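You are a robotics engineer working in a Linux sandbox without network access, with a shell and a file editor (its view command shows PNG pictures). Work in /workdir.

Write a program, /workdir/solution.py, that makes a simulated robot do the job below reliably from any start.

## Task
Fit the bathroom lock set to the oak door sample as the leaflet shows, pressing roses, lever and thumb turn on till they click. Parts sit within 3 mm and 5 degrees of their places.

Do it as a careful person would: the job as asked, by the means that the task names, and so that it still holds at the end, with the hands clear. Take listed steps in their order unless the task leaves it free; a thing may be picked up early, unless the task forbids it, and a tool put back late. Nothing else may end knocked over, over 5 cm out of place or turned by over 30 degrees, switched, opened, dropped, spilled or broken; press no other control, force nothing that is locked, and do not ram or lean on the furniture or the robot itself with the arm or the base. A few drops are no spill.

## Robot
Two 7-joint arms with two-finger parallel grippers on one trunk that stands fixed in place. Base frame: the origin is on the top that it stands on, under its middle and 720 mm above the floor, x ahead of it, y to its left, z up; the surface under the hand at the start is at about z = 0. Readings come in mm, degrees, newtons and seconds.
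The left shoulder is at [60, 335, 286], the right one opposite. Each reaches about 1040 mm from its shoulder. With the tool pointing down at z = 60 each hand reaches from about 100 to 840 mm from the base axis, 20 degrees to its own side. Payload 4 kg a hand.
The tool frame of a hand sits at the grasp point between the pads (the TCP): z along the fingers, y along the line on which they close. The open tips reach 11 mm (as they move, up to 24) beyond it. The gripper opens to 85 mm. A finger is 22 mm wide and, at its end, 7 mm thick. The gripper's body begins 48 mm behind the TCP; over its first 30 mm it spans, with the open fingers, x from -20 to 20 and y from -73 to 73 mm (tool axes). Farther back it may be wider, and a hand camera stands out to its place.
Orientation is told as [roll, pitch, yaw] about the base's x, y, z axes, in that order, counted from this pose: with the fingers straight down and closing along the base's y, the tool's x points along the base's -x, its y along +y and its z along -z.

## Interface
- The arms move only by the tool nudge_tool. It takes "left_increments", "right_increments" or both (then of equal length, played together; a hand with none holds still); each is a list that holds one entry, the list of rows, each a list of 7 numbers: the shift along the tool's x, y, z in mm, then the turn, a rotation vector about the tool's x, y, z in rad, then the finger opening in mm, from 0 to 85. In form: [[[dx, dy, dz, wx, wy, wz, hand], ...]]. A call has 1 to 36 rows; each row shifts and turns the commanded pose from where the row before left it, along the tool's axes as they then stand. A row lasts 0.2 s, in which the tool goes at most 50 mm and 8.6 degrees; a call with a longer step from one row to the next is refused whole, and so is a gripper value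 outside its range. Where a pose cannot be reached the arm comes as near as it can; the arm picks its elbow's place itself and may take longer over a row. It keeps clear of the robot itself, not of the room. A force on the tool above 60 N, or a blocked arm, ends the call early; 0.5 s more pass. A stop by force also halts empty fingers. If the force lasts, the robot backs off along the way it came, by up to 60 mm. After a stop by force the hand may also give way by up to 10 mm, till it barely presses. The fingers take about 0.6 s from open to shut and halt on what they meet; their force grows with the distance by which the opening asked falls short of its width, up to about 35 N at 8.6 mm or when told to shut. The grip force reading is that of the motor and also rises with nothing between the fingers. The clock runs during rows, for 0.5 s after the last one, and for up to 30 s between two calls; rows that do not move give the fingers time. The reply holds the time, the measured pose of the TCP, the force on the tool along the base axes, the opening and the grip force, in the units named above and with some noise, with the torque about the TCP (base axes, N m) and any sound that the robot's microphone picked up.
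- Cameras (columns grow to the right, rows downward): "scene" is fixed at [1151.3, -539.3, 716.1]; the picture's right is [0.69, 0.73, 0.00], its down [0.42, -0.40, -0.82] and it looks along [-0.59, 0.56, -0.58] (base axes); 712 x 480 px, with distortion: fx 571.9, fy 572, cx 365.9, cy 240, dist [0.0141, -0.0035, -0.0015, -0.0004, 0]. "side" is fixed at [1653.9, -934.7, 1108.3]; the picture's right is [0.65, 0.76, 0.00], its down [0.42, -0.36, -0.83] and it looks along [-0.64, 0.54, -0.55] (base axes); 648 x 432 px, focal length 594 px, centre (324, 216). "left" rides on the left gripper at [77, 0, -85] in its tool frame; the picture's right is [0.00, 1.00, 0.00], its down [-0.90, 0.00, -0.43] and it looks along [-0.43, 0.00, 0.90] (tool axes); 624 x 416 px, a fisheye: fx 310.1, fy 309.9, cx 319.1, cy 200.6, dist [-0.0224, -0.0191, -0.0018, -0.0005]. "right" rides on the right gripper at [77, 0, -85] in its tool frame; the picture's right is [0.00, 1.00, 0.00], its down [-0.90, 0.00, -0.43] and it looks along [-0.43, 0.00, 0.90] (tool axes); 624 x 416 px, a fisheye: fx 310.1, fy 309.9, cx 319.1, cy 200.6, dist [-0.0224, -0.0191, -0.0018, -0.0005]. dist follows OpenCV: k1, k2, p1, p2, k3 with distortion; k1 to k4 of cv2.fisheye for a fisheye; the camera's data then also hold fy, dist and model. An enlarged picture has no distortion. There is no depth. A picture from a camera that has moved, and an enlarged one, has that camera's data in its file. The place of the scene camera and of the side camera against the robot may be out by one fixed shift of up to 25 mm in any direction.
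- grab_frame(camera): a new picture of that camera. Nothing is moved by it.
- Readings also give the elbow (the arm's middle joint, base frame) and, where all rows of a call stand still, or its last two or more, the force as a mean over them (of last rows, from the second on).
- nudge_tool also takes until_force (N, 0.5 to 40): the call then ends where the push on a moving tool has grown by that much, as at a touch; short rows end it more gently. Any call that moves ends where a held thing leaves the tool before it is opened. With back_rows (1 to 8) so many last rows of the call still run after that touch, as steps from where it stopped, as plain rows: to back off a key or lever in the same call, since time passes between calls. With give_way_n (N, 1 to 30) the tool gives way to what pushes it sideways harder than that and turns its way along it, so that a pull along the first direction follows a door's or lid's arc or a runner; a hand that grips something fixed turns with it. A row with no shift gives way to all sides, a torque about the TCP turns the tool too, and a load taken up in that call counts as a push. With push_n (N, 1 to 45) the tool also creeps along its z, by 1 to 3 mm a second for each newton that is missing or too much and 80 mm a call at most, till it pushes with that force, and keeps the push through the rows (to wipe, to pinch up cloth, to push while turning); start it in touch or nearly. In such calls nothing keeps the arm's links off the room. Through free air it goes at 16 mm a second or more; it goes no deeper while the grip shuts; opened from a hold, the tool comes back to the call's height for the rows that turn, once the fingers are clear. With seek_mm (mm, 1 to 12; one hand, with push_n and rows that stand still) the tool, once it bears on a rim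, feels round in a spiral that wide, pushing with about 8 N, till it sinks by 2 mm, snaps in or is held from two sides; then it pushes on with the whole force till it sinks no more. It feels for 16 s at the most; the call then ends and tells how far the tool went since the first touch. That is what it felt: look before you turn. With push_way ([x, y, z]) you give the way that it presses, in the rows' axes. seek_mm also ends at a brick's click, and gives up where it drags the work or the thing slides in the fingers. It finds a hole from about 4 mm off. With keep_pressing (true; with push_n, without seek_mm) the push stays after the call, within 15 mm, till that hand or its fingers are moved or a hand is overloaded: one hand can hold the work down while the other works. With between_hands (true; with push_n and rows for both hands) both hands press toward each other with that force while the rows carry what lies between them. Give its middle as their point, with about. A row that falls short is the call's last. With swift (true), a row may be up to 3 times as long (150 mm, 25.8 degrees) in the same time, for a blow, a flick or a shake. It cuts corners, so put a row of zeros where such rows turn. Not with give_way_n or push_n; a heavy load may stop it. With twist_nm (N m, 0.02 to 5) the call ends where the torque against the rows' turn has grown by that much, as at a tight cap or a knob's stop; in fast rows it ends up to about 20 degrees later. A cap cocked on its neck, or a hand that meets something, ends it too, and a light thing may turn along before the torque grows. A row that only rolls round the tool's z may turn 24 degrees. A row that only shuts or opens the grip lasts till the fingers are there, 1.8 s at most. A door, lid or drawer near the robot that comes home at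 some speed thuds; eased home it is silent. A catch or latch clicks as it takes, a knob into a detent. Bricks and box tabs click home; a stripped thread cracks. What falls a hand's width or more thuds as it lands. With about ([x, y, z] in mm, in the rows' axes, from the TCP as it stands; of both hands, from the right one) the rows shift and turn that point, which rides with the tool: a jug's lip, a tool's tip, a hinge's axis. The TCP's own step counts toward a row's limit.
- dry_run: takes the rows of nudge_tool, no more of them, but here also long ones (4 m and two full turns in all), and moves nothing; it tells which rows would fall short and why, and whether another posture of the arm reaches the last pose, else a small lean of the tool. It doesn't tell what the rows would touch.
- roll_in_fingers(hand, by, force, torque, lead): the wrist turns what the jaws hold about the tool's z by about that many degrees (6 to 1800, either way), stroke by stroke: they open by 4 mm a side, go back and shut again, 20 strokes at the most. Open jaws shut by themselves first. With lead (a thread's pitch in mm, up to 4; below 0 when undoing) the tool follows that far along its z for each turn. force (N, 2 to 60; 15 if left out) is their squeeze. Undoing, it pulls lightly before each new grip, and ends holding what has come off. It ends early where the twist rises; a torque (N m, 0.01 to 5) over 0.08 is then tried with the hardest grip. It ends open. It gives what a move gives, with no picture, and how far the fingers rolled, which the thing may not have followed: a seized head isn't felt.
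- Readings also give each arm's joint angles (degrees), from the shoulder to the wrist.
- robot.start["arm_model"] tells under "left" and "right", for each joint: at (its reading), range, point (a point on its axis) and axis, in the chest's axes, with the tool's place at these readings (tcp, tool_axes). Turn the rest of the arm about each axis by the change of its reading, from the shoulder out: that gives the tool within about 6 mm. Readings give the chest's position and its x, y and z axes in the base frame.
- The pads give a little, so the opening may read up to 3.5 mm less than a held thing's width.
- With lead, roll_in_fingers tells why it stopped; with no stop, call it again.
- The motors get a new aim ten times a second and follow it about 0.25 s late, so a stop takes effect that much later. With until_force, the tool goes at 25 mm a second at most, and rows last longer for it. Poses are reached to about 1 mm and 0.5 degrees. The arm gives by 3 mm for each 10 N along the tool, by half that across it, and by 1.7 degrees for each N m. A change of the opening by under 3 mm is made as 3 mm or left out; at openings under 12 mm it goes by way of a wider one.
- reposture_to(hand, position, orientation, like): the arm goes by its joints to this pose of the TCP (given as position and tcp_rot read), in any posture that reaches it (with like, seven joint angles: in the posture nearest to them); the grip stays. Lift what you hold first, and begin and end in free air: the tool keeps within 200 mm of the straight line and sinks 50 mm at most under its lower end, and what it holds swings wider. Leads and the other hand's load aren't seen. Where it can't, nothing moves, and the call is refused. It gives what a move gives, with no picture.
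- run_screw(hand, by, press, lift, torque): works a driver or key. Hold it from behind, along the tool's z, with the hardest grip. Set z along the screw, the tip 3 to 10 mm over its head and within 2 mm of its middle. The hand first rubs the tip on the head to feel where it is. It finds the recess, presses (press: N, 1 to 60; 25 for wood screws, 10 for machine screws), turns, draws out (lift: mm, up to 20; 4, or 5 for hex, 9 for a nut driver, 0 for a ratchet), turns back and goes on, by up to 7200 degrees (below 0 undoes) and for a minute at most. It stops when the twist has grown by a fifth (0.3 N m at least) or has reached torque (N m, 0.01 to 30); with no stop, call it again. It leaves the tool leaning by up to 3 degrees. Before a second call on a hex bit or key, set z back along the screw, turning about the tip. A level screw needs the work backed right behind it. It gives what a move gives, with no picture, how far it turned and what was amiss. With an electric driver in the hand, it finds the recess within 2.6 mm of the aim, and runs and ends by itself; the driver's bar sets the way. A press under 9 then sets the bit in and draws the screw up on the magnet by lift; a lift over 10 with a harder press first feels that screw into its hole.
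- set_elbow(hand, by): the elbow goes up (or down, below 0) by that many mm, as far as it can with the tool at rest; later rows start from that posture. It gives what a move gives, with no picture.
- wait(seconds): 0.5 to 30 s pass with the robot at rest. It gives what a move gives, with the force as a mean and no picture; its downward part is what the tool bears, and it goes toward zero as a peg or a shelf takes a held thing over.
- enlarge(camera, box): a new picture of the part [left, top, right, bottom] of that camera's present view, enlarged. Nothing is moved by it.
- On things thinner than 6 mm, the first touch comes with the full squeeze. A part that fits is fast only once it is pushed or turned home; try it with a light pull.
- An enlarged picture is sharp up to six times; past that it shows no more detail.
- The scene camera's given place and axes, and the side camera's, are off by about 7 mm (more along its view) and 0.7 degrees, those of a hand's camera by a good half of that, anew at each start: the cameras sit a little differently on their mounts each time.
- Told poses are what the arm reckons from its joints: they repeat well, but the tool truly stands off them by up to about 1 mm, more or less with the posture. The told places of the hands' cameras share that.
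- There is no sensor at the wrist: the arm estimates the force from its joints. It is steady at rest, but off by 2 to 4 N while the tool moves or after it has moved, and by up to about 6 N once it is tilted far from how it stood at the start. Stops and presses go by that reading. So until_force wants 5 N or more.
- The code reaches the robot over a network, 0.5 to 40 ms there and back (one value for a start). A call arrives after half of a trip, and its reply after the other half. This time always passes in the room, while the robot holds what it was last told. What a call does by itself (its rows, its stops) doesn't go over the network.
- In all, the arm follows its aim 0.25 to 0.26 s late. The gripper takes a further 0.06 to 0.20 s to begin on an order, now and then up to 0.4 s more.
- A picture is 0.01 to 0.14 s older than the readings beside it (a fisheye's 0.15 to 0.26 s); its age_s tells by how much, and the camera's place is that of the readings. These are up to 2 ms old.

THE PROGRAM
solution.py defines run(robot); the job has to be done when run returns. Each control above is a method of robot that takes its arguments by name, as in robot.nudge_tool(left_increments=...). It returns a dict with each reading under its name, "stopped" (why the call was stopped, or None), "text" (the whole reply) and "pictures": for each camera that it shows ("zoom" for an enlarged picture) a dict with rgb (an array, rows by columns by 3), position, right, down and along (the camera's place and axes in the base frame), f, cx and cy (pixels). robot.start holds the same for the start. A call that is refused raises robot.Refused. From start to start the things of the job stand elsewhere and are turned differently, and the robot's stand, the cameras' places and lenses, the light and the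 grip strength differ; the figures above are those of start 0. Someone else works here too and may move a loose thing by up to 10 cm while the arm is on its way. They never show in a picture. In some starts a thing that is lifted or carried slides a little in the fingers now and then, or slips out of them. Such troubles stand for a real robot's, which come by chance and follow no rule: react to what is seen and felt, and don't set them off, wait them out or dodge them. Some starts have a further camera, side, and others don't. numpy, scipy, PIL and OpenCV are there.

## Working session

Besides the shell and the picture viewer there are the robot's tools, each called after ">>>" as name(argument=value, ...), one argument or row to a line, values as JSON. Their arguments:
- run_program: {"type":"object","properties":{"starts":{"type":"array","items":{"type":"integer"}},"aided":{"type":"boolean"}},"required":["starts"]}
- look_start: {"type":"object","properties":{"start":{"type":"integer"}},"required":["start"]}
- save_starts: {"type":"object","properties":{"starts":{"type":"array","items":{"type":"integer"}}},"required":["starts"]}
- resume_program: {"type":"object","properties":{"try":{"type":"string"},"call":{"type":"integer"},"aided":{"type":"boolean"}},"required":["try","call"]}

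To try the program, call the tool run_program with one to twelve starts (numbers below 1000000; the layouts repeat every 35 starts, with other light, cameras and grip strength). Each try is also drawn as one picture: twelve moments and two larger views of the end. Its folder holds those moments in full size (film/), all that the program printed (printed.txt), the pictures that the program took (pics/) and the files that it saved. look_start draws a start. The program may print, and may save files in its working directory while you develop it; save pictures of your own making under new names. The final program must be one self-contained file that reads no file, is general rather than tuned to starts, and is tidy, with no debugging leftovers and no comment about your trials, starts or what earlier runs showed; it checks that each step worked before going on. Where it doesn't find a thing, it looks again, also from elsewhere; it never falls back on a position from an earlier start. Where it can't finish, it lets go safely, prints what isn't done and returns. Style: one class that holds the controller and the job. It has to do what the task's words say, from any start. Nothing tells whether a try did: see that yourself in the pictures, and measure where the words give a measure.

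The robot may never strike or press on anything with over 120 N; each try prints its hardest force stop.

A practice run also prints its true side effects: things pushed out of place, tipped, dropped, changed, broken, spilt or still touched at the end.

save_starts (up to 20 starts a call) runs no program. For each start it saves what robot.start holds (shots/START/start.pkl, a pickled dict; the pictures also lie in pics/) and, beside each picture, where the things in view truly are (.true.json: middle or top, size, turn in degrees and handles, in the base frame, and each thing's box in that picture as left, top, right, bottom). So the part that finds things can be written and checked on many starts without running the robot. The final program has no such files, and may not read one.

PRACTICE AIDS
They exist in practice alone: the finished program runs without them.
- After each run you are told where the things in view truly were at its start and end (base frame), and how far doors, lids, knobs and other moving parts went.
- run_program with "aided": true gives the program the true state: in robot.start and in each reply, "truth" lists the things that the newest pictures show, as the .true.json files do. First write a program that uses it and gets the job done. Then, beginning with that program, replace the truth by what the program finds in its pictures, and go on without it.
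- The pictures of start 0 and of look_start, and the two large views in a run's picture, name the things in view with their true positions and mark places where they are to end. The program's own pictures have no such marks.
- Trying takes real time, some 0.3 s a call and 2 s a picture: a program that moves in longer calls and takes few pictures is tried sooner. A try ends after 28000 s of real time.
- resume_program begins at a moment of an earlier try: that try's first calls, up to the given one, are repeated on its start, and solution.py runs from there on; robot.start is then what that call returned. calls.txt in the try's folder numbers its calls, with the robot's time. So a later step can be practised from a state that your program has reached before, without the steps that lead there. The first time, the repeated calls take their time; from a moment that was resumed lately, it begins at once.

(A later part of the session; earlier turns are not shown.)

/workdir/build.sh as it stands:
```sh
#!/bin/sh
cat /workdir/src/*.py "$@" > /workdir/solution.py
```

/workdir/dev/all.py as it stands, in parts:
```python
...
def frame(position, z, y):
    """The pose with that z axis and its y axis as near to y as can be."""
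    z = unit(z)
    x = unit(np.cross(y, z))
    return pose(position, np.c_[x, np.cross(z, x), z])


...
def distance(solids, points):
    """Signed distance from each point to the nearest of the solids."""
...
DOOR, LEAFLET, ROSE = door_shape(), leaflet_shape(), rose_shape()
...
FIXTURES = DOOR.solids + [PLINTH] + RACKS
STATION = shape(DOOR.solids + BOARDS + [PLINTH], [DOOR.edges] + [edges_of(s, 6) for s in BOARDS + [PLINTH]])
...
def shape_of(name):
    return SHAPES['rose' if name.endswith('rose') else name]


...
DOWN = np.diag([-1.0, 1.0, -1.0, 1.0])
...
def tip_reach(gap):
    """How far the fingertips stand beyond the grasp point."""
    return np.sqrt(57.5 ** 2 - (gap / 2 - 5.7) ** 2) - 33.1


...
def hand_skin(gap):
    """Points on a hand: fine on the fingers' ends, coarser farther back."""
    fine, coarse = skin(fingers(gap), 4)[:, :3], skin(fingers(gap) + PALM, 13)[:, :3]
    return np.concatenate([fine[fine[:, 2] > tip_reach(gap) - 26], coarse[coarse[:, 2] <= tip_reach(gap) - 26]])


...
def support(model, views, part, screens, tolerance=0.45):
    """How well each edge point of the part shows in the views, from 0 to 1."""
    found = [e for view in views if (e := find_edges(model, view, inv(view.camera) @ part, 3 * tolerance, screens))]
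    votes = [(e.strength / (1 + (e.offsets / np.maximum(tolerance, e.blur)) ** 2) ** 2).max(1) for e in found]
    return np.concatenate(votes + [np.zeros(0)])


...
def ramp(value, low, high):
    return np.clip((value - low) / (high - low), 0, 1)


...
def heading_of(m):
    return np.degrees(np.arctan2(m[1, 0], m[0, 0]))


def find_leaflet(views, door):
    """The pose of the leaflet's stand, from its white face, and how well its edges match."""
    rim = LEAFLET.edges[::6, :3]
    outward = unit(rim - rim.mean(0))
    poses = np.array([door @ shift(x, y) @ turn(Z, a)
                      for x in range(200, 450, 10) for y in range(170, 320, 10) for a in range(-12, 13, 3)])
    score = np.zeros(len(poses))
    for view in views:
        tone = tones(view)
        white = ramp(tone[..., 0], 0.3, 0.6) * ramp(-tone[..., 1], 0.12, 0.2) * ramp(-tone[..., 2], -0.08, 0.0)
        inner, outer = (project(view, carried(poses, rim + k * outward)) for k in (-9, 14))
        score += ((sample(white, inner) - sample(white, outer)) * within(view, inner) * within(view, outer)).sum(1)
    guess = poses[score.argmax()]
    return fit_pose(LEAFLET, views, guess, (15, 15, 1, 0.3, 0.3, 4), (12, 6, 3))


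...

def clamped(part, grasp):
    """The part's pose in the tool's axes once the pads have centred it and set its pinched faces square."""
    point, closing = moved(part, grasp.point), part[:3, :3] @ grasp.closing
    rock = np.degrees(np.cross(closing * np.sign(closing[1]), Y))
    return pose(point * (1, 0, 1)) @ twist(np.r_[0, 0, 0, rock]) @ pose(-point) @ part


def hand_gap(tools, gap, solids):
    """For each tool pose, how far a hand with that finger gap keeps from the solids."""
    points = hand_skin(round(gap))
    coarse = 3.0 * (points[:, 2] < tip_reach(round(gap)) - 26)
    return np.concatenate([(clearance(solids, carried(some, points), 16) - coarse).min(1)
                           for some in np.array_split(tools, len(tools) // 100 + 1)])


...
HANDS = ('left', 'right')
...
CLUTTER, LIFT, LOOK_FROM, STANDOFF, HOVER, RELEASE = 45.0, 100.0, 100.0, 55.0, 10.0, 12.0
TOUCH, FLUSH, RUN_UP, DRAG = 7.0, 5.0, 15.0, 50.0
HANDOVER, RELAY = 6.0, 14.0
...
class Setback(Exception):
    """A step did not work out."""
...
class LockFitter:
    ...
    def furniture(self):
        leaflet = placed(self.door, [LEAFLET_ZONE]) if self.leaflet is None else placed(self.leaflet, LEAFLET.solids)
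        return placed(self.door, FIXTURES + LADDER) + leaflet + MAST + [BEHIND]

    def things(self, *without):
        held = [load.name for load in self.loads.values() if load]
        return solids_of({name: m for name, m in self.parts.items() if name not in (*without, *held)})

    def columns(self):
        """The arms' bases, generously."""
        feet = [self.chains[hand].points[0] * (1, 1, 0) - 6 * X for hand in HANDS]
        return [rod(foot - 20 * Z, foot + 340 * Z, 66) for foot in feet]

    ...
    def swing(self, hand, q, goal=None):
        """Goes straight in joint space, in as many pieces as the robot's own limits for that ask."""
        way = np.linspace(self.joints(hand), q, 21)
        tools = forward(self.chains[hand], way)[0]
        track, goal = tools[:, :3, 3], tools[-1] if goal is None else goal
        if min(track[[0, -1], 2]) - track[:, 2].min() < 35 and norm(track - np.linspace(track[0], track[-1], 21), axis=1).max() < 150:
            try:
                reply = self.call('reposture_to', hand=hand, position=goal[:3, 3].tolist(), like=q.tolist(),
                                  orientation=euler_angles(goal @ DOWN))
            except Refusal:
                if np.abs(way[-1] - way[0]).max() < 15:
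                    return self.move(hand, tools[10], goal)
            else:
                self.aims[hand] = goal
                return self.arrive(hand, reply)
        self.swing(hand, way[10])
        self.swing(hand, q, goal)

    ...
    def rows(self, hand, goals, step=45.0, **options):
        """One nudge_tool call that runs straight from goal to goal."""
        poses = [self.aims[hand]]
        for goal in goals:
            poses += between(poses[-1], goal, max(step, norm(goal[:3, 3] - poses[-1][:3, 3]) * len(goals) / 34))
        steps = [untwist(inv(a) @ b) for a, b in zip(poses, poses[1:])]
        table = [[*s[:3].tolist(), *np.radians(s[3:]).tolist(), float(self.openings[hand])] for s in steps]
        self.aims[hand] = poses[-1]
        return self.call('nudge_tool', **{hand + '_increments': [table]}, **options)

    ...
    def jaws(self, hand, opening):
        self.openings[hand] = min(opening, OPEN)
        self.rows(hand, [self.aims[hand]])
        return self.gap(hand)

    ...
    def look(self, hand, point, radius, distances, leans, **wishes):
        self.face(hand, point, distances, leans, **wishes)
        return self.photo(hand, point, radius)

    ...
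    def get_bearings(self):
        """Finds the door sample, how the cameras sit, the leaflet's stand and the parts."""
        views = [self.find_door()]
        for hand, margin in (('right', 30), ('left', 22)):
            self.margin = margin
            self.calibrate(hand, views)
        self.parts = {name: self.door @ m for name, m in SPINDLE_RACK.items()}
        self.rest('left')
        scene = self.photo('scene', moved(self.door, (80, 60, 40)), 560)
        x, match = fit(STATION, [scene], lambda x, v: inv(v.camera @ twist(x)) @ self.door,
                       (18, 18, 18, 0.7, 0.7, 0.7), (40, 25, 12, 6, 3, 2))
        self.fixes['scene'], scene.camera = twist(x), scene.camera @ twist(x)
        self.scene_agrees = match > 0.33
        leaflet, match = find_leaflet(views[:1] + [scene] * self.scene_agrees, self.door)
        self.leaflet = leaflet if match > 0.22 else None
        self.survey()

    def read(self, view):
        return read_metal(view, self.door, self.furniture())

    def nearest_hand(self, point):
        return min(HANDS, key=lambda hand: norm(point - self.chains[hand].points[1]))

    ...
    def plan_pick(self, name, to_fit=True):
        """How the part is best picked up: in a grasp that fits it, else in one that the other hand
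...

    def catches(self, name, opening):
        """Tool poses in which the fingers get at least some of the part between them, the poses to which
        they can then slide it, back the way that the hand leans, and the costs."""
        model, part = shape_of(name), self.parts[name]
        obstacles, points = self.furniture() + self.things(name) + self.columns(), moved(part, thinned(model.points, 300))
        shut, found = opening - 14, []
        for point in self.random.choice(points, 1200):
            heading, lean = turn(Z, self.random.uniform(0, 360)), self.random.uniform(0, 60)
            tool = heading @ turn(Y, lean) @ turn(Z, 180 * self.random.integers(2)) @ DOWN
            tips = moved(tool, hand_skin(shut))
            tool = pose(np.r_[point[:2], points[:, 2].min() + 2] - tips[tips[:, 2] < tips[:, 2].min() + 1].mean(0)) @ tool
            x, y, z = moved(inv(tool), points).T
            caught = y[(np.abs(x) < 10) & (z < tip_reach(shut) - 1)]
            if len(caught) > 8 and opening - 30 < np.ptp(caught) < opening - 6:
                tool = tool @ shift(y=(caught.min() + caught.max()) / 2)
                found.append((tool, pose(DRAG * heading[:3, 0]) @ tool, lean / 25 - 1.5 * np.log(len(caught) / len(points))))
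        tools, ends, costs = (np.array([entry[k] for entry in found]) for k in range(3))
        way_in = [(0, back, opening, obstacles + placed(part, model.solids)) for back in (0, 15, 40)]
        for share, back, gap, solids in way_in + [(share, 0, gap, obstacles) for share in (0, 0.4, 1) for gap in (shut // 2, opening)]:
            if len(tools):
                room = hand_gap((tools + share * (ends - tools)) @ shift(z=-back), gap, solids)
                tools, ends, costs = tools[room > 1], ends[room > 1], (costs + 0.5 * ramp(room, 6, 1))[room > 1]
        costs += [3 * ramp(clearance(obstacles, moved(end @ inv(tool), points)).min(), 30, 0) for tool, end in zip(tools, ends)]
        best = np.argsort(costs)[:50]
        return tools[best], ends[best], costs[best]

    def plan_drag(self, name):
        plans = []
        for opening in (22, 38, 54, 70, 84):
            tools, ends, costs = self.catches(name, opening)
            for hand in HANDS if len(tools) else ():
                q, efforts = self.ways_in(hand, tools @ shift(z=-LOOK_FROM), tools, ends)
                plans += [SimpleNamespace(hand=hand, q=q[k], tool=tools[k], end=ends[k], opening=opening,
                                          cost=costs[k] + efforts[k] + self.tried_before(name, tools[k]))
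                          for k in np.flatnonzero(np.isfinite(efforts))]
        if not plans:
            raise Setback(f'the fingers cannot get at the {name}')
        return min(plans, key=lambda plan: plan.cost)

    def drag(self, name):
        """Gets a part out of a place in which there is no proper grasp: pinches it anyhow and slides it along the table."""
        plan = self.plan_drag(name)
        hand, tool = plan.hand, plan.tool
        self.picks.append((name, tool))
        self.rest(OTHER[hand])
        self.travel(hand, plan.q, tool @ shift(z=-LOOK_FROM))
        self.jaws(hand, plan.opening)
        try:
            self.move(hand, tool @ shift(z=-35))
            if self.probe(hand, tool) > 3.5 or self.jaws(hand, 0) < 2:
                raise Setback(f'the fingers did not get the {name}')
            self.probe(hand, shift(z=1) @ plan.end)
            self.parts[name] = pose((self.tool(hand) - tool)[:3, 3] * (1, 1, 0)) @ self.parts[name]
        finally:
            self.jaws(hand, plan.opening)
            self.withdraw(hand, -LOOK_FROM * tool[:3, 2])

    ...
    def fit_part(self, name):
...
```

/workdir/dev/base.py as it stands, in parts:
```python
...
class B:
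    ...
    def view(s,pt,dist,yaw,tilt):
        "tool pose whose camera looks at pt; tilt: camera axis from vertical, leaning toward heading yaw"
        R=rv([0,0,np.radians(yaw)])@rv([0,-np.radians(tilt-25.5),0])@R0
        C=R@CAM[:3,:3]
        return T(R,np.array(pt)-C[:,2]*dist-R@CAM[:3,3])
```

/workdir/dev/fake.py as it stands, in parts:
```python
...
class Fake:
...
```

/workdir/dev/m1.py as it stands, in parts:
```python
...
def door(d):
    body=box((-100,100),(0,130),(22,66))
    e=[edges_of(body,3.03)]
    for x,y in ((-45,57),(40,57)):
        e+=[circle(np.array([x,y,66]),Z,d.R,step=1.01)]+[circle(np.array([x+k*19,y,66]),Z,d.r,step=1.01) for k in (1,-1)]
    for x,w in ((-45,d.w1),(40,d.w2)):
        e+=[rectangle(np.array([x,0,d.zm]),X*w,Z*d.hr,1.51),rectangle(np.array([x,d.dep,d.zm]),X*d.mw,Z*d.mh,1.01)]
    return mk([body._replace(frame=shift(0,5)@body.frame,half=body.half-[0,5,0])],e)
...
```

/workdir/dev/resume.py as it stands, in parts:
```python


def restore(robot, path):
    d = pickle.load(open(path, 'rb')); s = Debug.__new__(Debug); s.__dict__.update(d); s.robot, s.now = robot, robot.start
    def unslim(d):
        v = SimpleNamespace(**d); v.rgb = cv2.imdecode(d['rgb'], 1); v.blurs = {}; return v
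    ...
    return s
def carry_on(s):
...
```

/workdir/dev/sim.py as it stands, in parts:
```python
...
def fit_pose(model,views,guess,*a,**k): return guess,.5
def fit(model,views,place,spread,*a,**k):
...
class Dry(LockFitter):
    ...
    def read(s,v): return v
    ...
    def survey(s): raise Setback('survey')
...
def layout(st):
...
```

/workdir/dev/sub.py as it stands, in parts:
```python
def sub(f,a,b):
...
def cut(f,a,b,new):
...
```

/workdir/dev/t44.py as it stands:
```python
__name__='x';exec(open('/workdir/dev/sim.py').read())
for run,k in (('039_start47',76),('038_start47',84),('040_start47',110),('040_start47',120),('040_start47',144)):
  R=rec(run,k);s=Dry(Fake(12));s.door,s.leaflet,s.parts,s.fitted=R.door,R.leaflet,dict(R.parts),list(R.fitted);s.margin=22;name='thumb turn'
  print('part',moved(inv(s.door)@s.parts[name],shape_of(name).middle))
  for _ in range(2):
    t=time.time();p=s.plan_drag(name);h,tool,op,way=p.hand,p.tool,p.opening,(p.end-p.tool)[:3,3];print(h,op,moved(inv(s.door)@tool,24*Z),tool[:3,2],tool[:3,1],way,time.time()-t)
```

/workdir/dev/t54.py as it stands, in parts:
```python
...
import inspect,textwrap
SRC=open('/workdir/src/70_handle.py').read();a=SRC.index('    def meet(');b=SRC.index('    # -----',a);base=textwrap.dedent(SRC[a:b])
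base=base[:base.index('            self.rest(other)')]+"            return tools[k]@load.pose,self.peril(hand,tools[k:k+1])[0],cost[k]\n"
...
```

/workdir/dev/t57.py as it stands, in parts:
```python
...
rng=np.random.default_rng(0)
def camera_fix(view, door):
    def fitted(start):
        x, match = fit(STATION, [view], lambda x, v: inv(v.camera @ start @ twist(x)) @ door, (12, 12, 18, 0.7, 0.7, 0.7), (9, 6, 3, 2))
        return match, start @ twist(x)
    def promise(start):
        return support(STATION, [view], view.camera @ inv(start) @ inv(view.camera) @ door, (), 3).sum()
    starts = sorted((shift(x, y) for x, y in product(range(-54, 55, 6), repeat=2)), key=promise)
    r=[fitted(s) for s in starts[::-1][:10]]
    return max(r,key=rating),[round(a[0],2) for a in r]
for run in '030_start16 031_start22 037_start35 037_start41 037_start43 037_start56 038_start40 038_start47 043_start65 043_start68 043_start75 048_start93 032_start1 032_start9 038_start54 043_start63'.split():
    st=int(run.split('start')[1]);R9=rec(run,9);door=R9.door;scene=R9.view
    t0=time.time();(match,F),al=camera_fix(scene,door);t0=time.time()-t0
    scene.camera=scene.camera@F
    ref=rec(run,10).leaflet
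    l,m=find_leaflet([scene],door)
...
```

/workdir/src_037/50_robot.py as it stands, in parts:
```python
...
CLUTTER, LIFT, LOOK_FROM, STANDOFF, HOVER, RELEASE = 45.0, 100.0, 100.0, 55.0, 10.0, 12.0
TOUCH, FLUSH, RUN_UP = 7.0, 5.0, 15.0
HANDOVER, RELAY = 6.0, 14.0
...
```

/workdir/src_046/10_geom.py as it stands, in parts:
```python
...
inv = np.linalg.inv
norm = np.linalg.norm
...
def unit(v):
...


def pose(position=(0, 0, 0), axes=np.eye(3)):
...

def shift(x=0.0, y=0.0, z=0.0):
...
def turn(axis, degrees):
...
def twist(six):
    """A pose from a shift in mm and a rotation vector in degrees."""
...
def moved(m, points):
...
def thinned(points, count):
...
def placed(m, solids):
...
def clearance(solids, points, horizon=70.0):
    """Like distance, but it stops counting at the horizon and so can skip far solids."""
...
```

```bash
cd /workdir && export OMP_NUM_THREADS=1 OPENBLAS_NUM_THREADS=1 && python3 - <<'EOF'
exec(open('/workdir/dev/sub.py').read())
sub('35_find','''def find_leaflet(views, door):''','''def camera_fix(view, door):
    """How well the door sample matches the view, and by what the camera has to be moved for that."""
    def promise(start):
        return support(STATION, [view], view.camera @ inv(start) @ inv(view.camera) @ door, (), 3).sum()

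    def fitted_from(start):
        x, match = fit(STATION, [view], lambda x, v: inv(v.camera @ start @ twist(x)) @ door, (12, 12, 18, 0.7, 0.7, 0.7), (9, 6, 3, 2))
        return match, start @ twist(x)

    starts = sorted((shift(x, y) for x, y in product(range(-56, 57, 7), repeat=2)), key=promise)
    return max(map(fitted_from, starts[-8:]), key=rating)


def find_leaflet(views, door):''')
sub('35_find','''    guess = poses[score.argmax()]
    return fit_pose(LEAFLET, views, guess, (15, 15, 1, 0.3, 0.3, 4), (12, 6, 3))
''','''    guesses = poses[np.argsort(-score)[:60:6]]
    return max((fit_pose(LEAFLET, views, guess, (15, 15, 1, 0.3, 0.3, 4), (12, 6, 3)) for guess in guesses), key=itemgetter(1))
''')
cut('65_parts',"        x, match = fit(STATION, [scene], lambda x, v","    def read(self, view):",'''        match, fix = camera_fix(scene, self.door)
        self.fixes['scene'], scene.camera = self.fixes['scene'] @ fix, scene.camera @ fix
        self.scene_agrees = match > 0.33
        self.leaflet = self.find_stand([scene] * self.scene_agrees)
        self.survey()

    def find_stand(self, views):
        """The pose of the leaflet's stand, with looks from further places as long as it does not show well."""
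        middle, front = moved(self.door, (330, 220, 130)), moved(self.door, np.array(list(product((130, 330, 530), [100], (10, 260)))))
        hand, own = self.nearest_hand(middle), []
        for enough in (0.4, 0.3, 0.22):
            own.append(self.look(hand, middle, 330, (430, 500), (25, 40, 55), earlier=own, targets=front))
            leaflet, match = find_leaflet(views + own, self.door)
            if match > enough:
                return leaflet
        raise Setback('the leaflet is nowhere to be seen')

''')
sub('45_grasps','''def clamped(part, grasp):''','''def catches(points, opening, random):
    """Tool poses in which the fingers get at least some of a part's points between them, each with
    the shift by which they then slide it, back the way that the hand leans, and a cost."""
    shut = opening - 14
    for point in random.choice(points, 1200):
        heading, lean = turn(Z, random.uniform(0, 360)), random.uniform(0, 60)
        tool = heading @ turn(Y, lean) @ turn(Z, 180 * random.integers(2)) @ DOWN
        tips = moved(tool, hand_skin(shut))
        tool = pose(np.r_[point[:2], points[:, 2].min() + 2] - tips[tips[:, 2] < tips[:, 2].min() + 1].mean(0)) @ tool
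        x, y, z = moved(inv(tool), points).T
        caught = y[(np.abs(x) < 10) & (z < tip_reach(shut) - 1)]
        if len(caught) > 8 and opening - 30 < np.ptp(caught) < opening - 6:
            cost = lean / 25 - 1.5 * np.log(len(caught) / len(points))
            yield tool @ shift(y=(caught.min() + caught.max()) / 2), 50 * heading[:3, 0], cost


def shoves(points, door, random):
    """Tool poses with the shut fingertips beside a part's points, each with the shift by which they then push it
    and a cost. The ways out of narrow places run along the door's axes, as the edges of the fixtures do."""
    for _ in range(4000):
        heading = turn(Z, heading_of(door) + 90 * random.integers(4) + random.laplace(0, 3))
        leans, length = random.uniform(-58, 58, 2) * (random.random(2) < 0.6), random.choice((60, 100, 150))
        tool = turn(X, leans[0]) @ turn(Y, leans[1]) @ turn(Z, 90 * random.integers(4)) @ DOWN
        part, tips = moved(inv(heading), points), moved(tool, hand_skin(0))
        lift = part[:, 2].min() + 1.5 - tips[:, 2].min()
        tips = tips[tips[:, 2] + lift < part[:, 2].max()]
        lane = random.uniform(part[:, 1].min() - 8, part[:, 1].max() + 8) - tips[:, 1].mean()
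        struck = part[(part[:, 1] > tips[:, 1].min() + lane + 1.5) & (part[:, 1] < tips[:, 1].max() + lane - 1.5)]
        if len(struck) > len(points) / 6:
            cost = 1.5 + norm(leans) / 25 + length / 100 - 1.5 * np.log(len(struck) / len(points))
            yield heading @ shift(struck[:, 0].min() - tips[:, 0].max() - 5, lane, lift) @ tool, length * heading[:3, 0], cost


def clamped(part, grasp):''')
cut('70_handle','    def catches(self, name, opening):','    def plan_drag(self, name):','''    def slides(self, name, opening):
        """Tool poses from which fingers with that opening can slide the part along, the poses to which they go, and the costs."""
        model, part = shape_of(name), self.parts[name]
        obstacles, points = self.furniture() + self.things(name) + self.columns(), moved(part, thinned(model.points, 300))
        found = list(catches(points, opening, self.random) if opening else shoves(points, self.door, self.random))
        found = [(tool, pose(way) @ tool, cost + 3 * ramp(clearance(obstacles, points + way).min(), 30, 0)) for tool, way, cost in found
                 if opening or clearance(obstacles, points + np.linspace(0.1, 1, 6)[:, None, None] * way).min() > -2.5]
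        tools, ends, costs = (np.array([entry[k] for entry in found]) for k in range(3))
        stages = [(0, back, opening, obstacles + placed(part, model.solids)) for back in (0, 15, 40)]
        stages += [(share, back, gap, obstacles) for share, back in ((0, 0), (0.2, 0), (0.4, 0), (0.7, 0), (1, 0), (1, 25))
                   for gap in {max(opening // 2 - 7, 0), opening}]
        for share, back, gap, solids in stages:
            if len(tools):
                room = hand_gap((tools + share * (ends - tools)) @ shift(z=-back), gap, solids)
                tools, ends, costs = tools[room > 1], ends[room > 1], (costs + 0.3 * ramp(room, 6, 1))[room > 1]
        best = np.argsort(costs)[:50]
        return tools[best], ends[best], costs[best]

''')
sub('70_handle','''        for opening in (22, 38, 54, 70, 84):
            tools, ends, costs = self.catches(name, opening)''','''        for opening in (0, 22, 38, 54, 70, 84):
            tools, ends, costs = self.slides(name, opening)''')
sub('70_handle','''tools @ shift(z=-LOOK_FROM), tools, ends)
                plans +=''','''tools @ shift(z=-LOOK_FROM), tools, ends, ends @ shift(z=-LOOK_FROM))
                plans +=''')
sub('70_handle','''"""Gets a part out of a place in which there is no proper grasp: pinches it anyhow and slides it along the table."""''','''"""Slides a part out of a place in which there is no proper grasp, pinched anyhow or pushed by the fingertips."""''')
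sub('70_handle','''> 3.5 or self.jaws(hand, 0) < 2:''','''> 3.5 or (plan.opening and self.jaws(hand, 0) < 2):''')
sub('50_robot','TOUCH, FLUSH, RUN_UP, DRAG = 7.0, 5.0, 15.0, 50.0','TOUCH, FLUSH, RUN_UP = 7.0, 5.0, 15.0')
EOF
sed -n '/^def clearance/,/^def /p' src/10_geom.py | head -30; python3 dev/t44.py; cat > dev/t58.py <<'EOF'
__name__='x';exec(open('/workdir/dev/sim.py').read())
s=Dry(Fake(12));s.door,s.leaflet,_=layout(12);s.margin=22
def case(name,m):
    s.parts={name:s.door@m};s.picks=[];out=[]
    for _ in range(4):
        t=time.time()
        if p:=s.plan_pick(name): out.append('PICK c%.1f'%p.cost);break
        t1=time.time()
        try: p=s.plan_drag(name)
        except Setback: out.append('STUCK');break
        way=(p.end-p.tool)[:3,3];s.picks.append((name,p.tool))
        out.append('%s o%d way %s z%s c%.1f (%.0f+%.0fs)'%(p.hand[0],p.opening,(way@s.door[:3,:3]).round(),(p.tool[:3,2]@s.door[:3,:3]).round(1),p.cost,t1-t,time.time()-t1))
        s.parts[name]=pose(way-unit(way)*5)@s.parts[name]
    return ' | '.join(out)
def lying(name,x,y,yaw):
    sh=shape_of(name);h=sh.solids[0].half[0]
    return shift(x,y,h)@turn(Z,yaw)@turn(Y,90)@shift(z=-sh.length/2)
if sys.argv[1:]==['fixed']:
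  for name,x,y,yaw in (('thick spindle',-143,51,-79),('thin spindle',-130,60,90),('thick spindle',140,60,90),('thick spindle',0,5,0),('thin spindle',60,6,1),('thin spindle',0,134,0),('thick spindle',-200,-35,0)):
    print(name,x,y,yaw,case(name,lying(name,x,y,yaw)),flush=True)
EOF
python3 dev/t58.py fixed
```

```text
def clearance(solids, points, horizon=70.0):
    """Like distance, but it stops counting at the horizon and so can skip far solids."""
    flat = np.reshape(points, (-1, 3))
    low, high = flat.min(0) - horizon, flat.max(0) + horizon
    near = [s for s in solids
            if (np.abs(s.frame[:3, 3] - (low + high) / 2) < np.abs(s.frame[:3, :3]) @ s.half + (high - low) / 2).all()]
    return np.minimum(distance(near, points), horizon)


def balls(solids, size):
part [ -0.66 -13.91  10.75]
right 54 [  0.25 -22.31   3.72] [-0.03  0.26 -0.97] [0.99 0.11 0.  ] [  5.39 -49.71   0.  ] 10.843169212341309
right 54 [  0.35 -22.5    3.78] [-0.03  0.27 -0.96] [0.99 0.12 0.  ] [  5.96 -49.64   0.  ] 10.955517768859863
part [ -0.49 -19.45  10.74]
right 54 [  0.97 -26.99   3.72] [-0.03  0.26 -0.97] [0.99 0.11 0.  ] [  5.39 -49.71   0.  ] 11.06210470199585
right 54 [ -0.77 -11.58   6.98] [-0.01  0.5  -0.87] [1.   0.03 0.  ] [  1.3  -49.98   0.  ] 11.040974855422974
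part [-18.87  -9.82   9.72]
right 54 [-18.94  -9.57   7.34] [-0.04  0.69 -0.72] [-1.   -0.06  0.  ] [  2.87 -49.92   0.  ] 11.000737190246582
right 54 [-19.11 -17.88   4.83] [ 0.06  0.48 -0.87] [ 0.99 -0.12  0.  ] [ -6.19 -49.62   0.  ] 10.745923042297363
part [-18.28 -12.26  14.57]
right 54 [-18.75  -7.78   6.19] [-0.03  0.6  -0.8 ] [1.   0.06 0.  ] [  2.83 -49.92   0.  ] 11.763041019439697
right 54 [-19.26  -9.85   5.42] [-0.05  0.54 -0.84] [1.  0.1 0. ] [  4.92 -49.76   0.  ] 10.98128080368042
part [-24.12  -8.93  14.07]
right 54 [-23.58 -14.38  10.53] [-0.04  0.61 -0.79] [1.   0.07 0.  ] [  3.4  -49.88   0.  ] 10.71109914779663
left 54 [-23.81 -15.71   9.12] [ 0.04  0.49 -0.87] [-1.    0.08  0.  ] [ -3.93 -49.84   0.  ] 10.750291347503662Traceback (most recent call last):
  File "/workdir/dev/t58.py", line 20, in <module>
    print(name,x,y,yaw,case(name,lying(name,x,y,yaw)),flush=True)
                       ~~~~^^^^^^^^^^^^^^^^^^^^^^^^^^
  File "/workdir/dev/t58.py", line 7, in case
    if p:=s.plan_pick(name): out.append('PICK c%.1f'%p.cost);break
          ~~~~~~~~~~~^^^^^^
  File "<string>", line 45, in g
NameError: name 'LOG' is not defined
```

```bash
cd /workdir && export OMP_NUM_THREADS=1 OPENBLAS_NUM_THREADS=1 && sed -i 's/^s=Dry(Fake(12));/LOG=[];s=Dry(Fake(12));/' dev/t58.py && timeout 560 python3 dev/t58.py fixed
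```

```text
thick spindle -143 51 -79 r o0 way [ -4. 150.  -0.] z[ 0. -0. -1.] c4.4 (2+4s) | PICK c1.7
thin spindle -130 60 90 r o0 way [ -5. 150.  -0.] z[ 0. -0. -1.] c5.8 (2+3s) | PICK c2.3
thick spindle 140 60 90 l o0 way [ -1. -60.   0.] z[ 0. -0. -1.] c5.9 (2+4s) | l o0 way [  -1. -150.    0.] z[ 0.   0.1 -1. ] c4.6 (2+5s) | PICK c1.5
thick spindle 0 5 0 STUCK
thin spindle 60 6 1 STUCK
thin spindle 0 134 0 STUCK
thick spindle -200 -35 0 r o0 way [150.  -8.   0.] z[-0. -0. -1.] c5.5 (2+5s) | PICK c7.2
```

```bash
cd /workdir && export OMP_NUM_THREADS=1 OPENBLAS_NUM_THREADS=1 && cat >> dev/t58.py <<'EOF'
else:
  from scipy.spatial import ConvexHull
  rng=np.random.default_rng(int(sys.argv[1]));FIX=FIXTURES
  def rests(name):
    sh=shape_of(name);h=ConvexHull(sh.points);com=sh.points.mean(0);found={}
    for eq,tri in zip(h.equations,h.simplices):
        n=eq[:3];on=sh.points[np.abs(sh.points@n+eq[3])<.3];F=frame(0*Z,-n,X+.3*Y)[:3,:3]
        try: hh=ConvexHull((on@F)[:,:2])
        except Exception: continue
        if (hh.equations[:,:2]@(com@F)[:2]+hh.equations[:,2]).max()<-1.5 and -(com@n+eq[3])<(22 if name!='lever' else 30): found[tuple(n.round(1))]=pose(axes=F.T)
    return list(found.values())
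  RE={n:rests(n) for n in ('latch','bolt','thick spindle','thin spindle','first rose','lever','thumb turn')}
  while True:
    name=rng.choice(list(RE));sh=shape_of(name);m=turn(Z,rng.uniform(0,360))@RE[name][rng.integers(len(RE[name]))]
    p=moved(m,sh.points);xy=rng.uniform((-370,-70),(200,170));m=shift(*(xy-p.mean(0)[:2]),-p[:,2].min())@m
    c=distance(FIX,moved(m,sh.points)).min()
    if not 0<c<5: continue
    print(name,moved(m,sh.middle).round(),'z',m[:3,2].round(1),'y',m[:3,1].round(1),case(name,m),flush=True)
EOF
(timeout 1500 python3 dev/t58.py 1 > dev/t58_1.txt 2>&1 &) ; grep -n "fit_part\|LOST" runs/048_start84/log.txt | head; ls runs/048_start84/*.pkl; awk 'NR>190' runs/047_start84/calls.txt | tr '\n' ';' | sed 's/ s / /g; s/nudge_tool/n/g; s/reposture_to/r/g; s/enlarge/e/g; s/wait/w/g' | cut -c1-1500
```

```text
18: 207 c97 fit_part latch v17-23 
32: 301 c140 fit_part bolt v24-30 
37: 331 c157     > LOST reposture_to thud the thick spindle has slipped out of the fingers
59: 546 c256 fit_part thick spindle v31-53 
76: 624 c304 fit_part thin spindle v54-60 
101: 740 c363 fit_part first rose v61-69 
121: 832 c411 fit_part second rose v70-78 
138: 938 c464 fit_part lever v79-87 
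157:1048 c520 fit_part thumb turn v88-96 
runs/048_start84/state114.pkl
runs/048_start84/state140.pkl
runs/048_start84/state156.pkl
runs/048_start84/state206.pkl
runs/048_start84/state220.pkl
runs/048_start84/state256.pkl
runs/048_start84/state270.pkl
runs/048_start84/state304.pkl
runs/048_start84/state319.pkl
runs/048_start84/state328.pkl
runs/048_start84/state363.pkl
runs/048_start84/state379.pkl
runs/048_start84/state388.pkl
runs/048_start84/state411.pkl
runs/048_start84/state428.pkl
runs/048_start84/state442.pkl
runs/048_start84/state464.pkl
runs/048_start84/state480.pkl
runs/048_start84/state497.pkl
runs/048_start84/state55.pkl
runs/048_start84/state70.pkl
runs/048_start84/state97.pkl
runs/048_start84/trace.pkl
191 423.8 w;192 423.8 e;193 425.2 n;194 426.1 n;195 428.4 n;196 429.5 n;197 431.4 n;198 433.7 r;199 437.0 r;200 438.8 r;201 439.8 w;202 439.8 e;203 442.3 r;204 443.3 w;205 443.3 e;206 446.0 r;207 447.0 w;208 447.0 e;209 450.8 r;210 453.5 r;211 454.5 w;212 454.5 e;213 457.2 r;214 458.2 w;215 458.2 e;216 460.8 r;217 461.8 w;218 461.8 e;219 465.2 r;220 465.2 e;221 491.8 r;222 492.8 w;223 492.8 e;224 495.7 r;225 496.8 w;226 496.8 e;227 504.5 r;228 507.7 r;229 508.7 w;230 508.7 e;231 511.6 r;232 512.6 w;233 512.6 e;234 520.6 r;235 523.8 r;236 524.8 w;237 524.8 e;238 527.8 r;239 528.8 w;240 528.8 e;241 536.6 r;242 539.9 r;243 540.9 w;244 540.9 e;245 543.9 r;246 544.9 w;247 544.9 e;248 553.0 r;249 556.2 r;250 557.2 w;251 557.2 e;252 560.1 r;253 561.1 w;254 561.1 e;255 568.7 r;256 572.0 r;257 573.0 w;258 573.0 e;259 575.9 r;260 576.9 w;261 576.9 e;262 584.4 r;263 587.6 r;264 588.6 w;265 588.6 e;266 591.6 r;267 592.6 w;268 592.6 e;269 600.4 r;270 603.6 r;271 604.6 w;272 604.6 e;273 607.7 r;274 608.7 w;275 608.7 e;276 616.4 r;277 619.7 r;278 620.7 w;279 620.7 e;280 623.7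 r;281 624.7 w;282 624.7 e;283 632.5 r;284 635.7 r;285 636.7 w;286 636.7 e;287 639.6 r;288 640.6 w;289 640.6 e;290 648.1 r;291 651.4 r;292 652.4 w;293 652.4 e;294 655.4 r;295 656.4 w;296 656.4 e;297 664.9 r;
```

```bash
cd /workdir && cat > dev/snippet.py <<'EOF'
s=restore(robot,'/workdir/runs/048_start84/state140.pkl')
s.aims={h:s.tool(h) for h in HANDS}
s.openings={h:s.gap(h) for h in HANDS}
s.save=lambda:None
s.parts.pop('thick spindle')
s.fit_part('thick spindle')
EOF
./build.sh dev/debug.py dev/resume.py
```

```text
(no output)
```

>>> resume_program(
  try="047_start84",
  call=220,
)

```text
start 84: the program ran to its end; ended at 697 s after 100 calls; force stops 0; side effects: none; picture: runs/049_start84/film.png
truly, at the start (base frame, mm): tubular latch middle [385.0, -119.0, 11.0], turned -85.0 degrees; thick spindle middle [155.0, 115.0, 46.0], turned 0.0 degrees; tubular bolt middle [65.0, 139.0, 10.0], turned -28.0 degrees; thin spindle middle [155.0, 50.0, 42.0], turned 0.0 degrees; door rose middle [507.0, -26.0, 9.0], turned 46.0 degrees; door rose middle [474.0, 207.0, 9.0], turned 12.0 degrees; lever handle middle [754.0, 130.0, 24.0], turned 100.0 degrees; thumb turn middle [727.0, -36.0, 10.0], turned -132.0 degrees; lock set leaflet middle [748.0, 305.0, 133.0], turned -1.0 degrees; step ladder middle [480.0, 650.0, 175.0], turned 90.0 degrees
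truly, at the end (base frame, mm): tubular latch middle [435.0, 81.0, 44.0], turned 0.0 degrees; thick spindle middle [435.0, 107.0, 52.0], turned 180.0 degrees; tubular bolt middle [520.0, 86.0, 44.0], turned 0.0 degrees; thin spindle middle [155.0, 50.0, 42.0], turned 0.0 degrees; door rose middle [507.0, -26.0, 9.0], turned 46.0 degrees; door rose middle [474.0, 207.0, 9.0], turned 12.0 degrees; lever handle middle [754.0, 130.0, 24.0], turned 100.0 degrees; thumb turn middle [727.0, -36.0, 10.0], turned -132.0 degrees; lock set leaflet middle [748.0, 305.0, 133.0], turned -1.0 degrees
```

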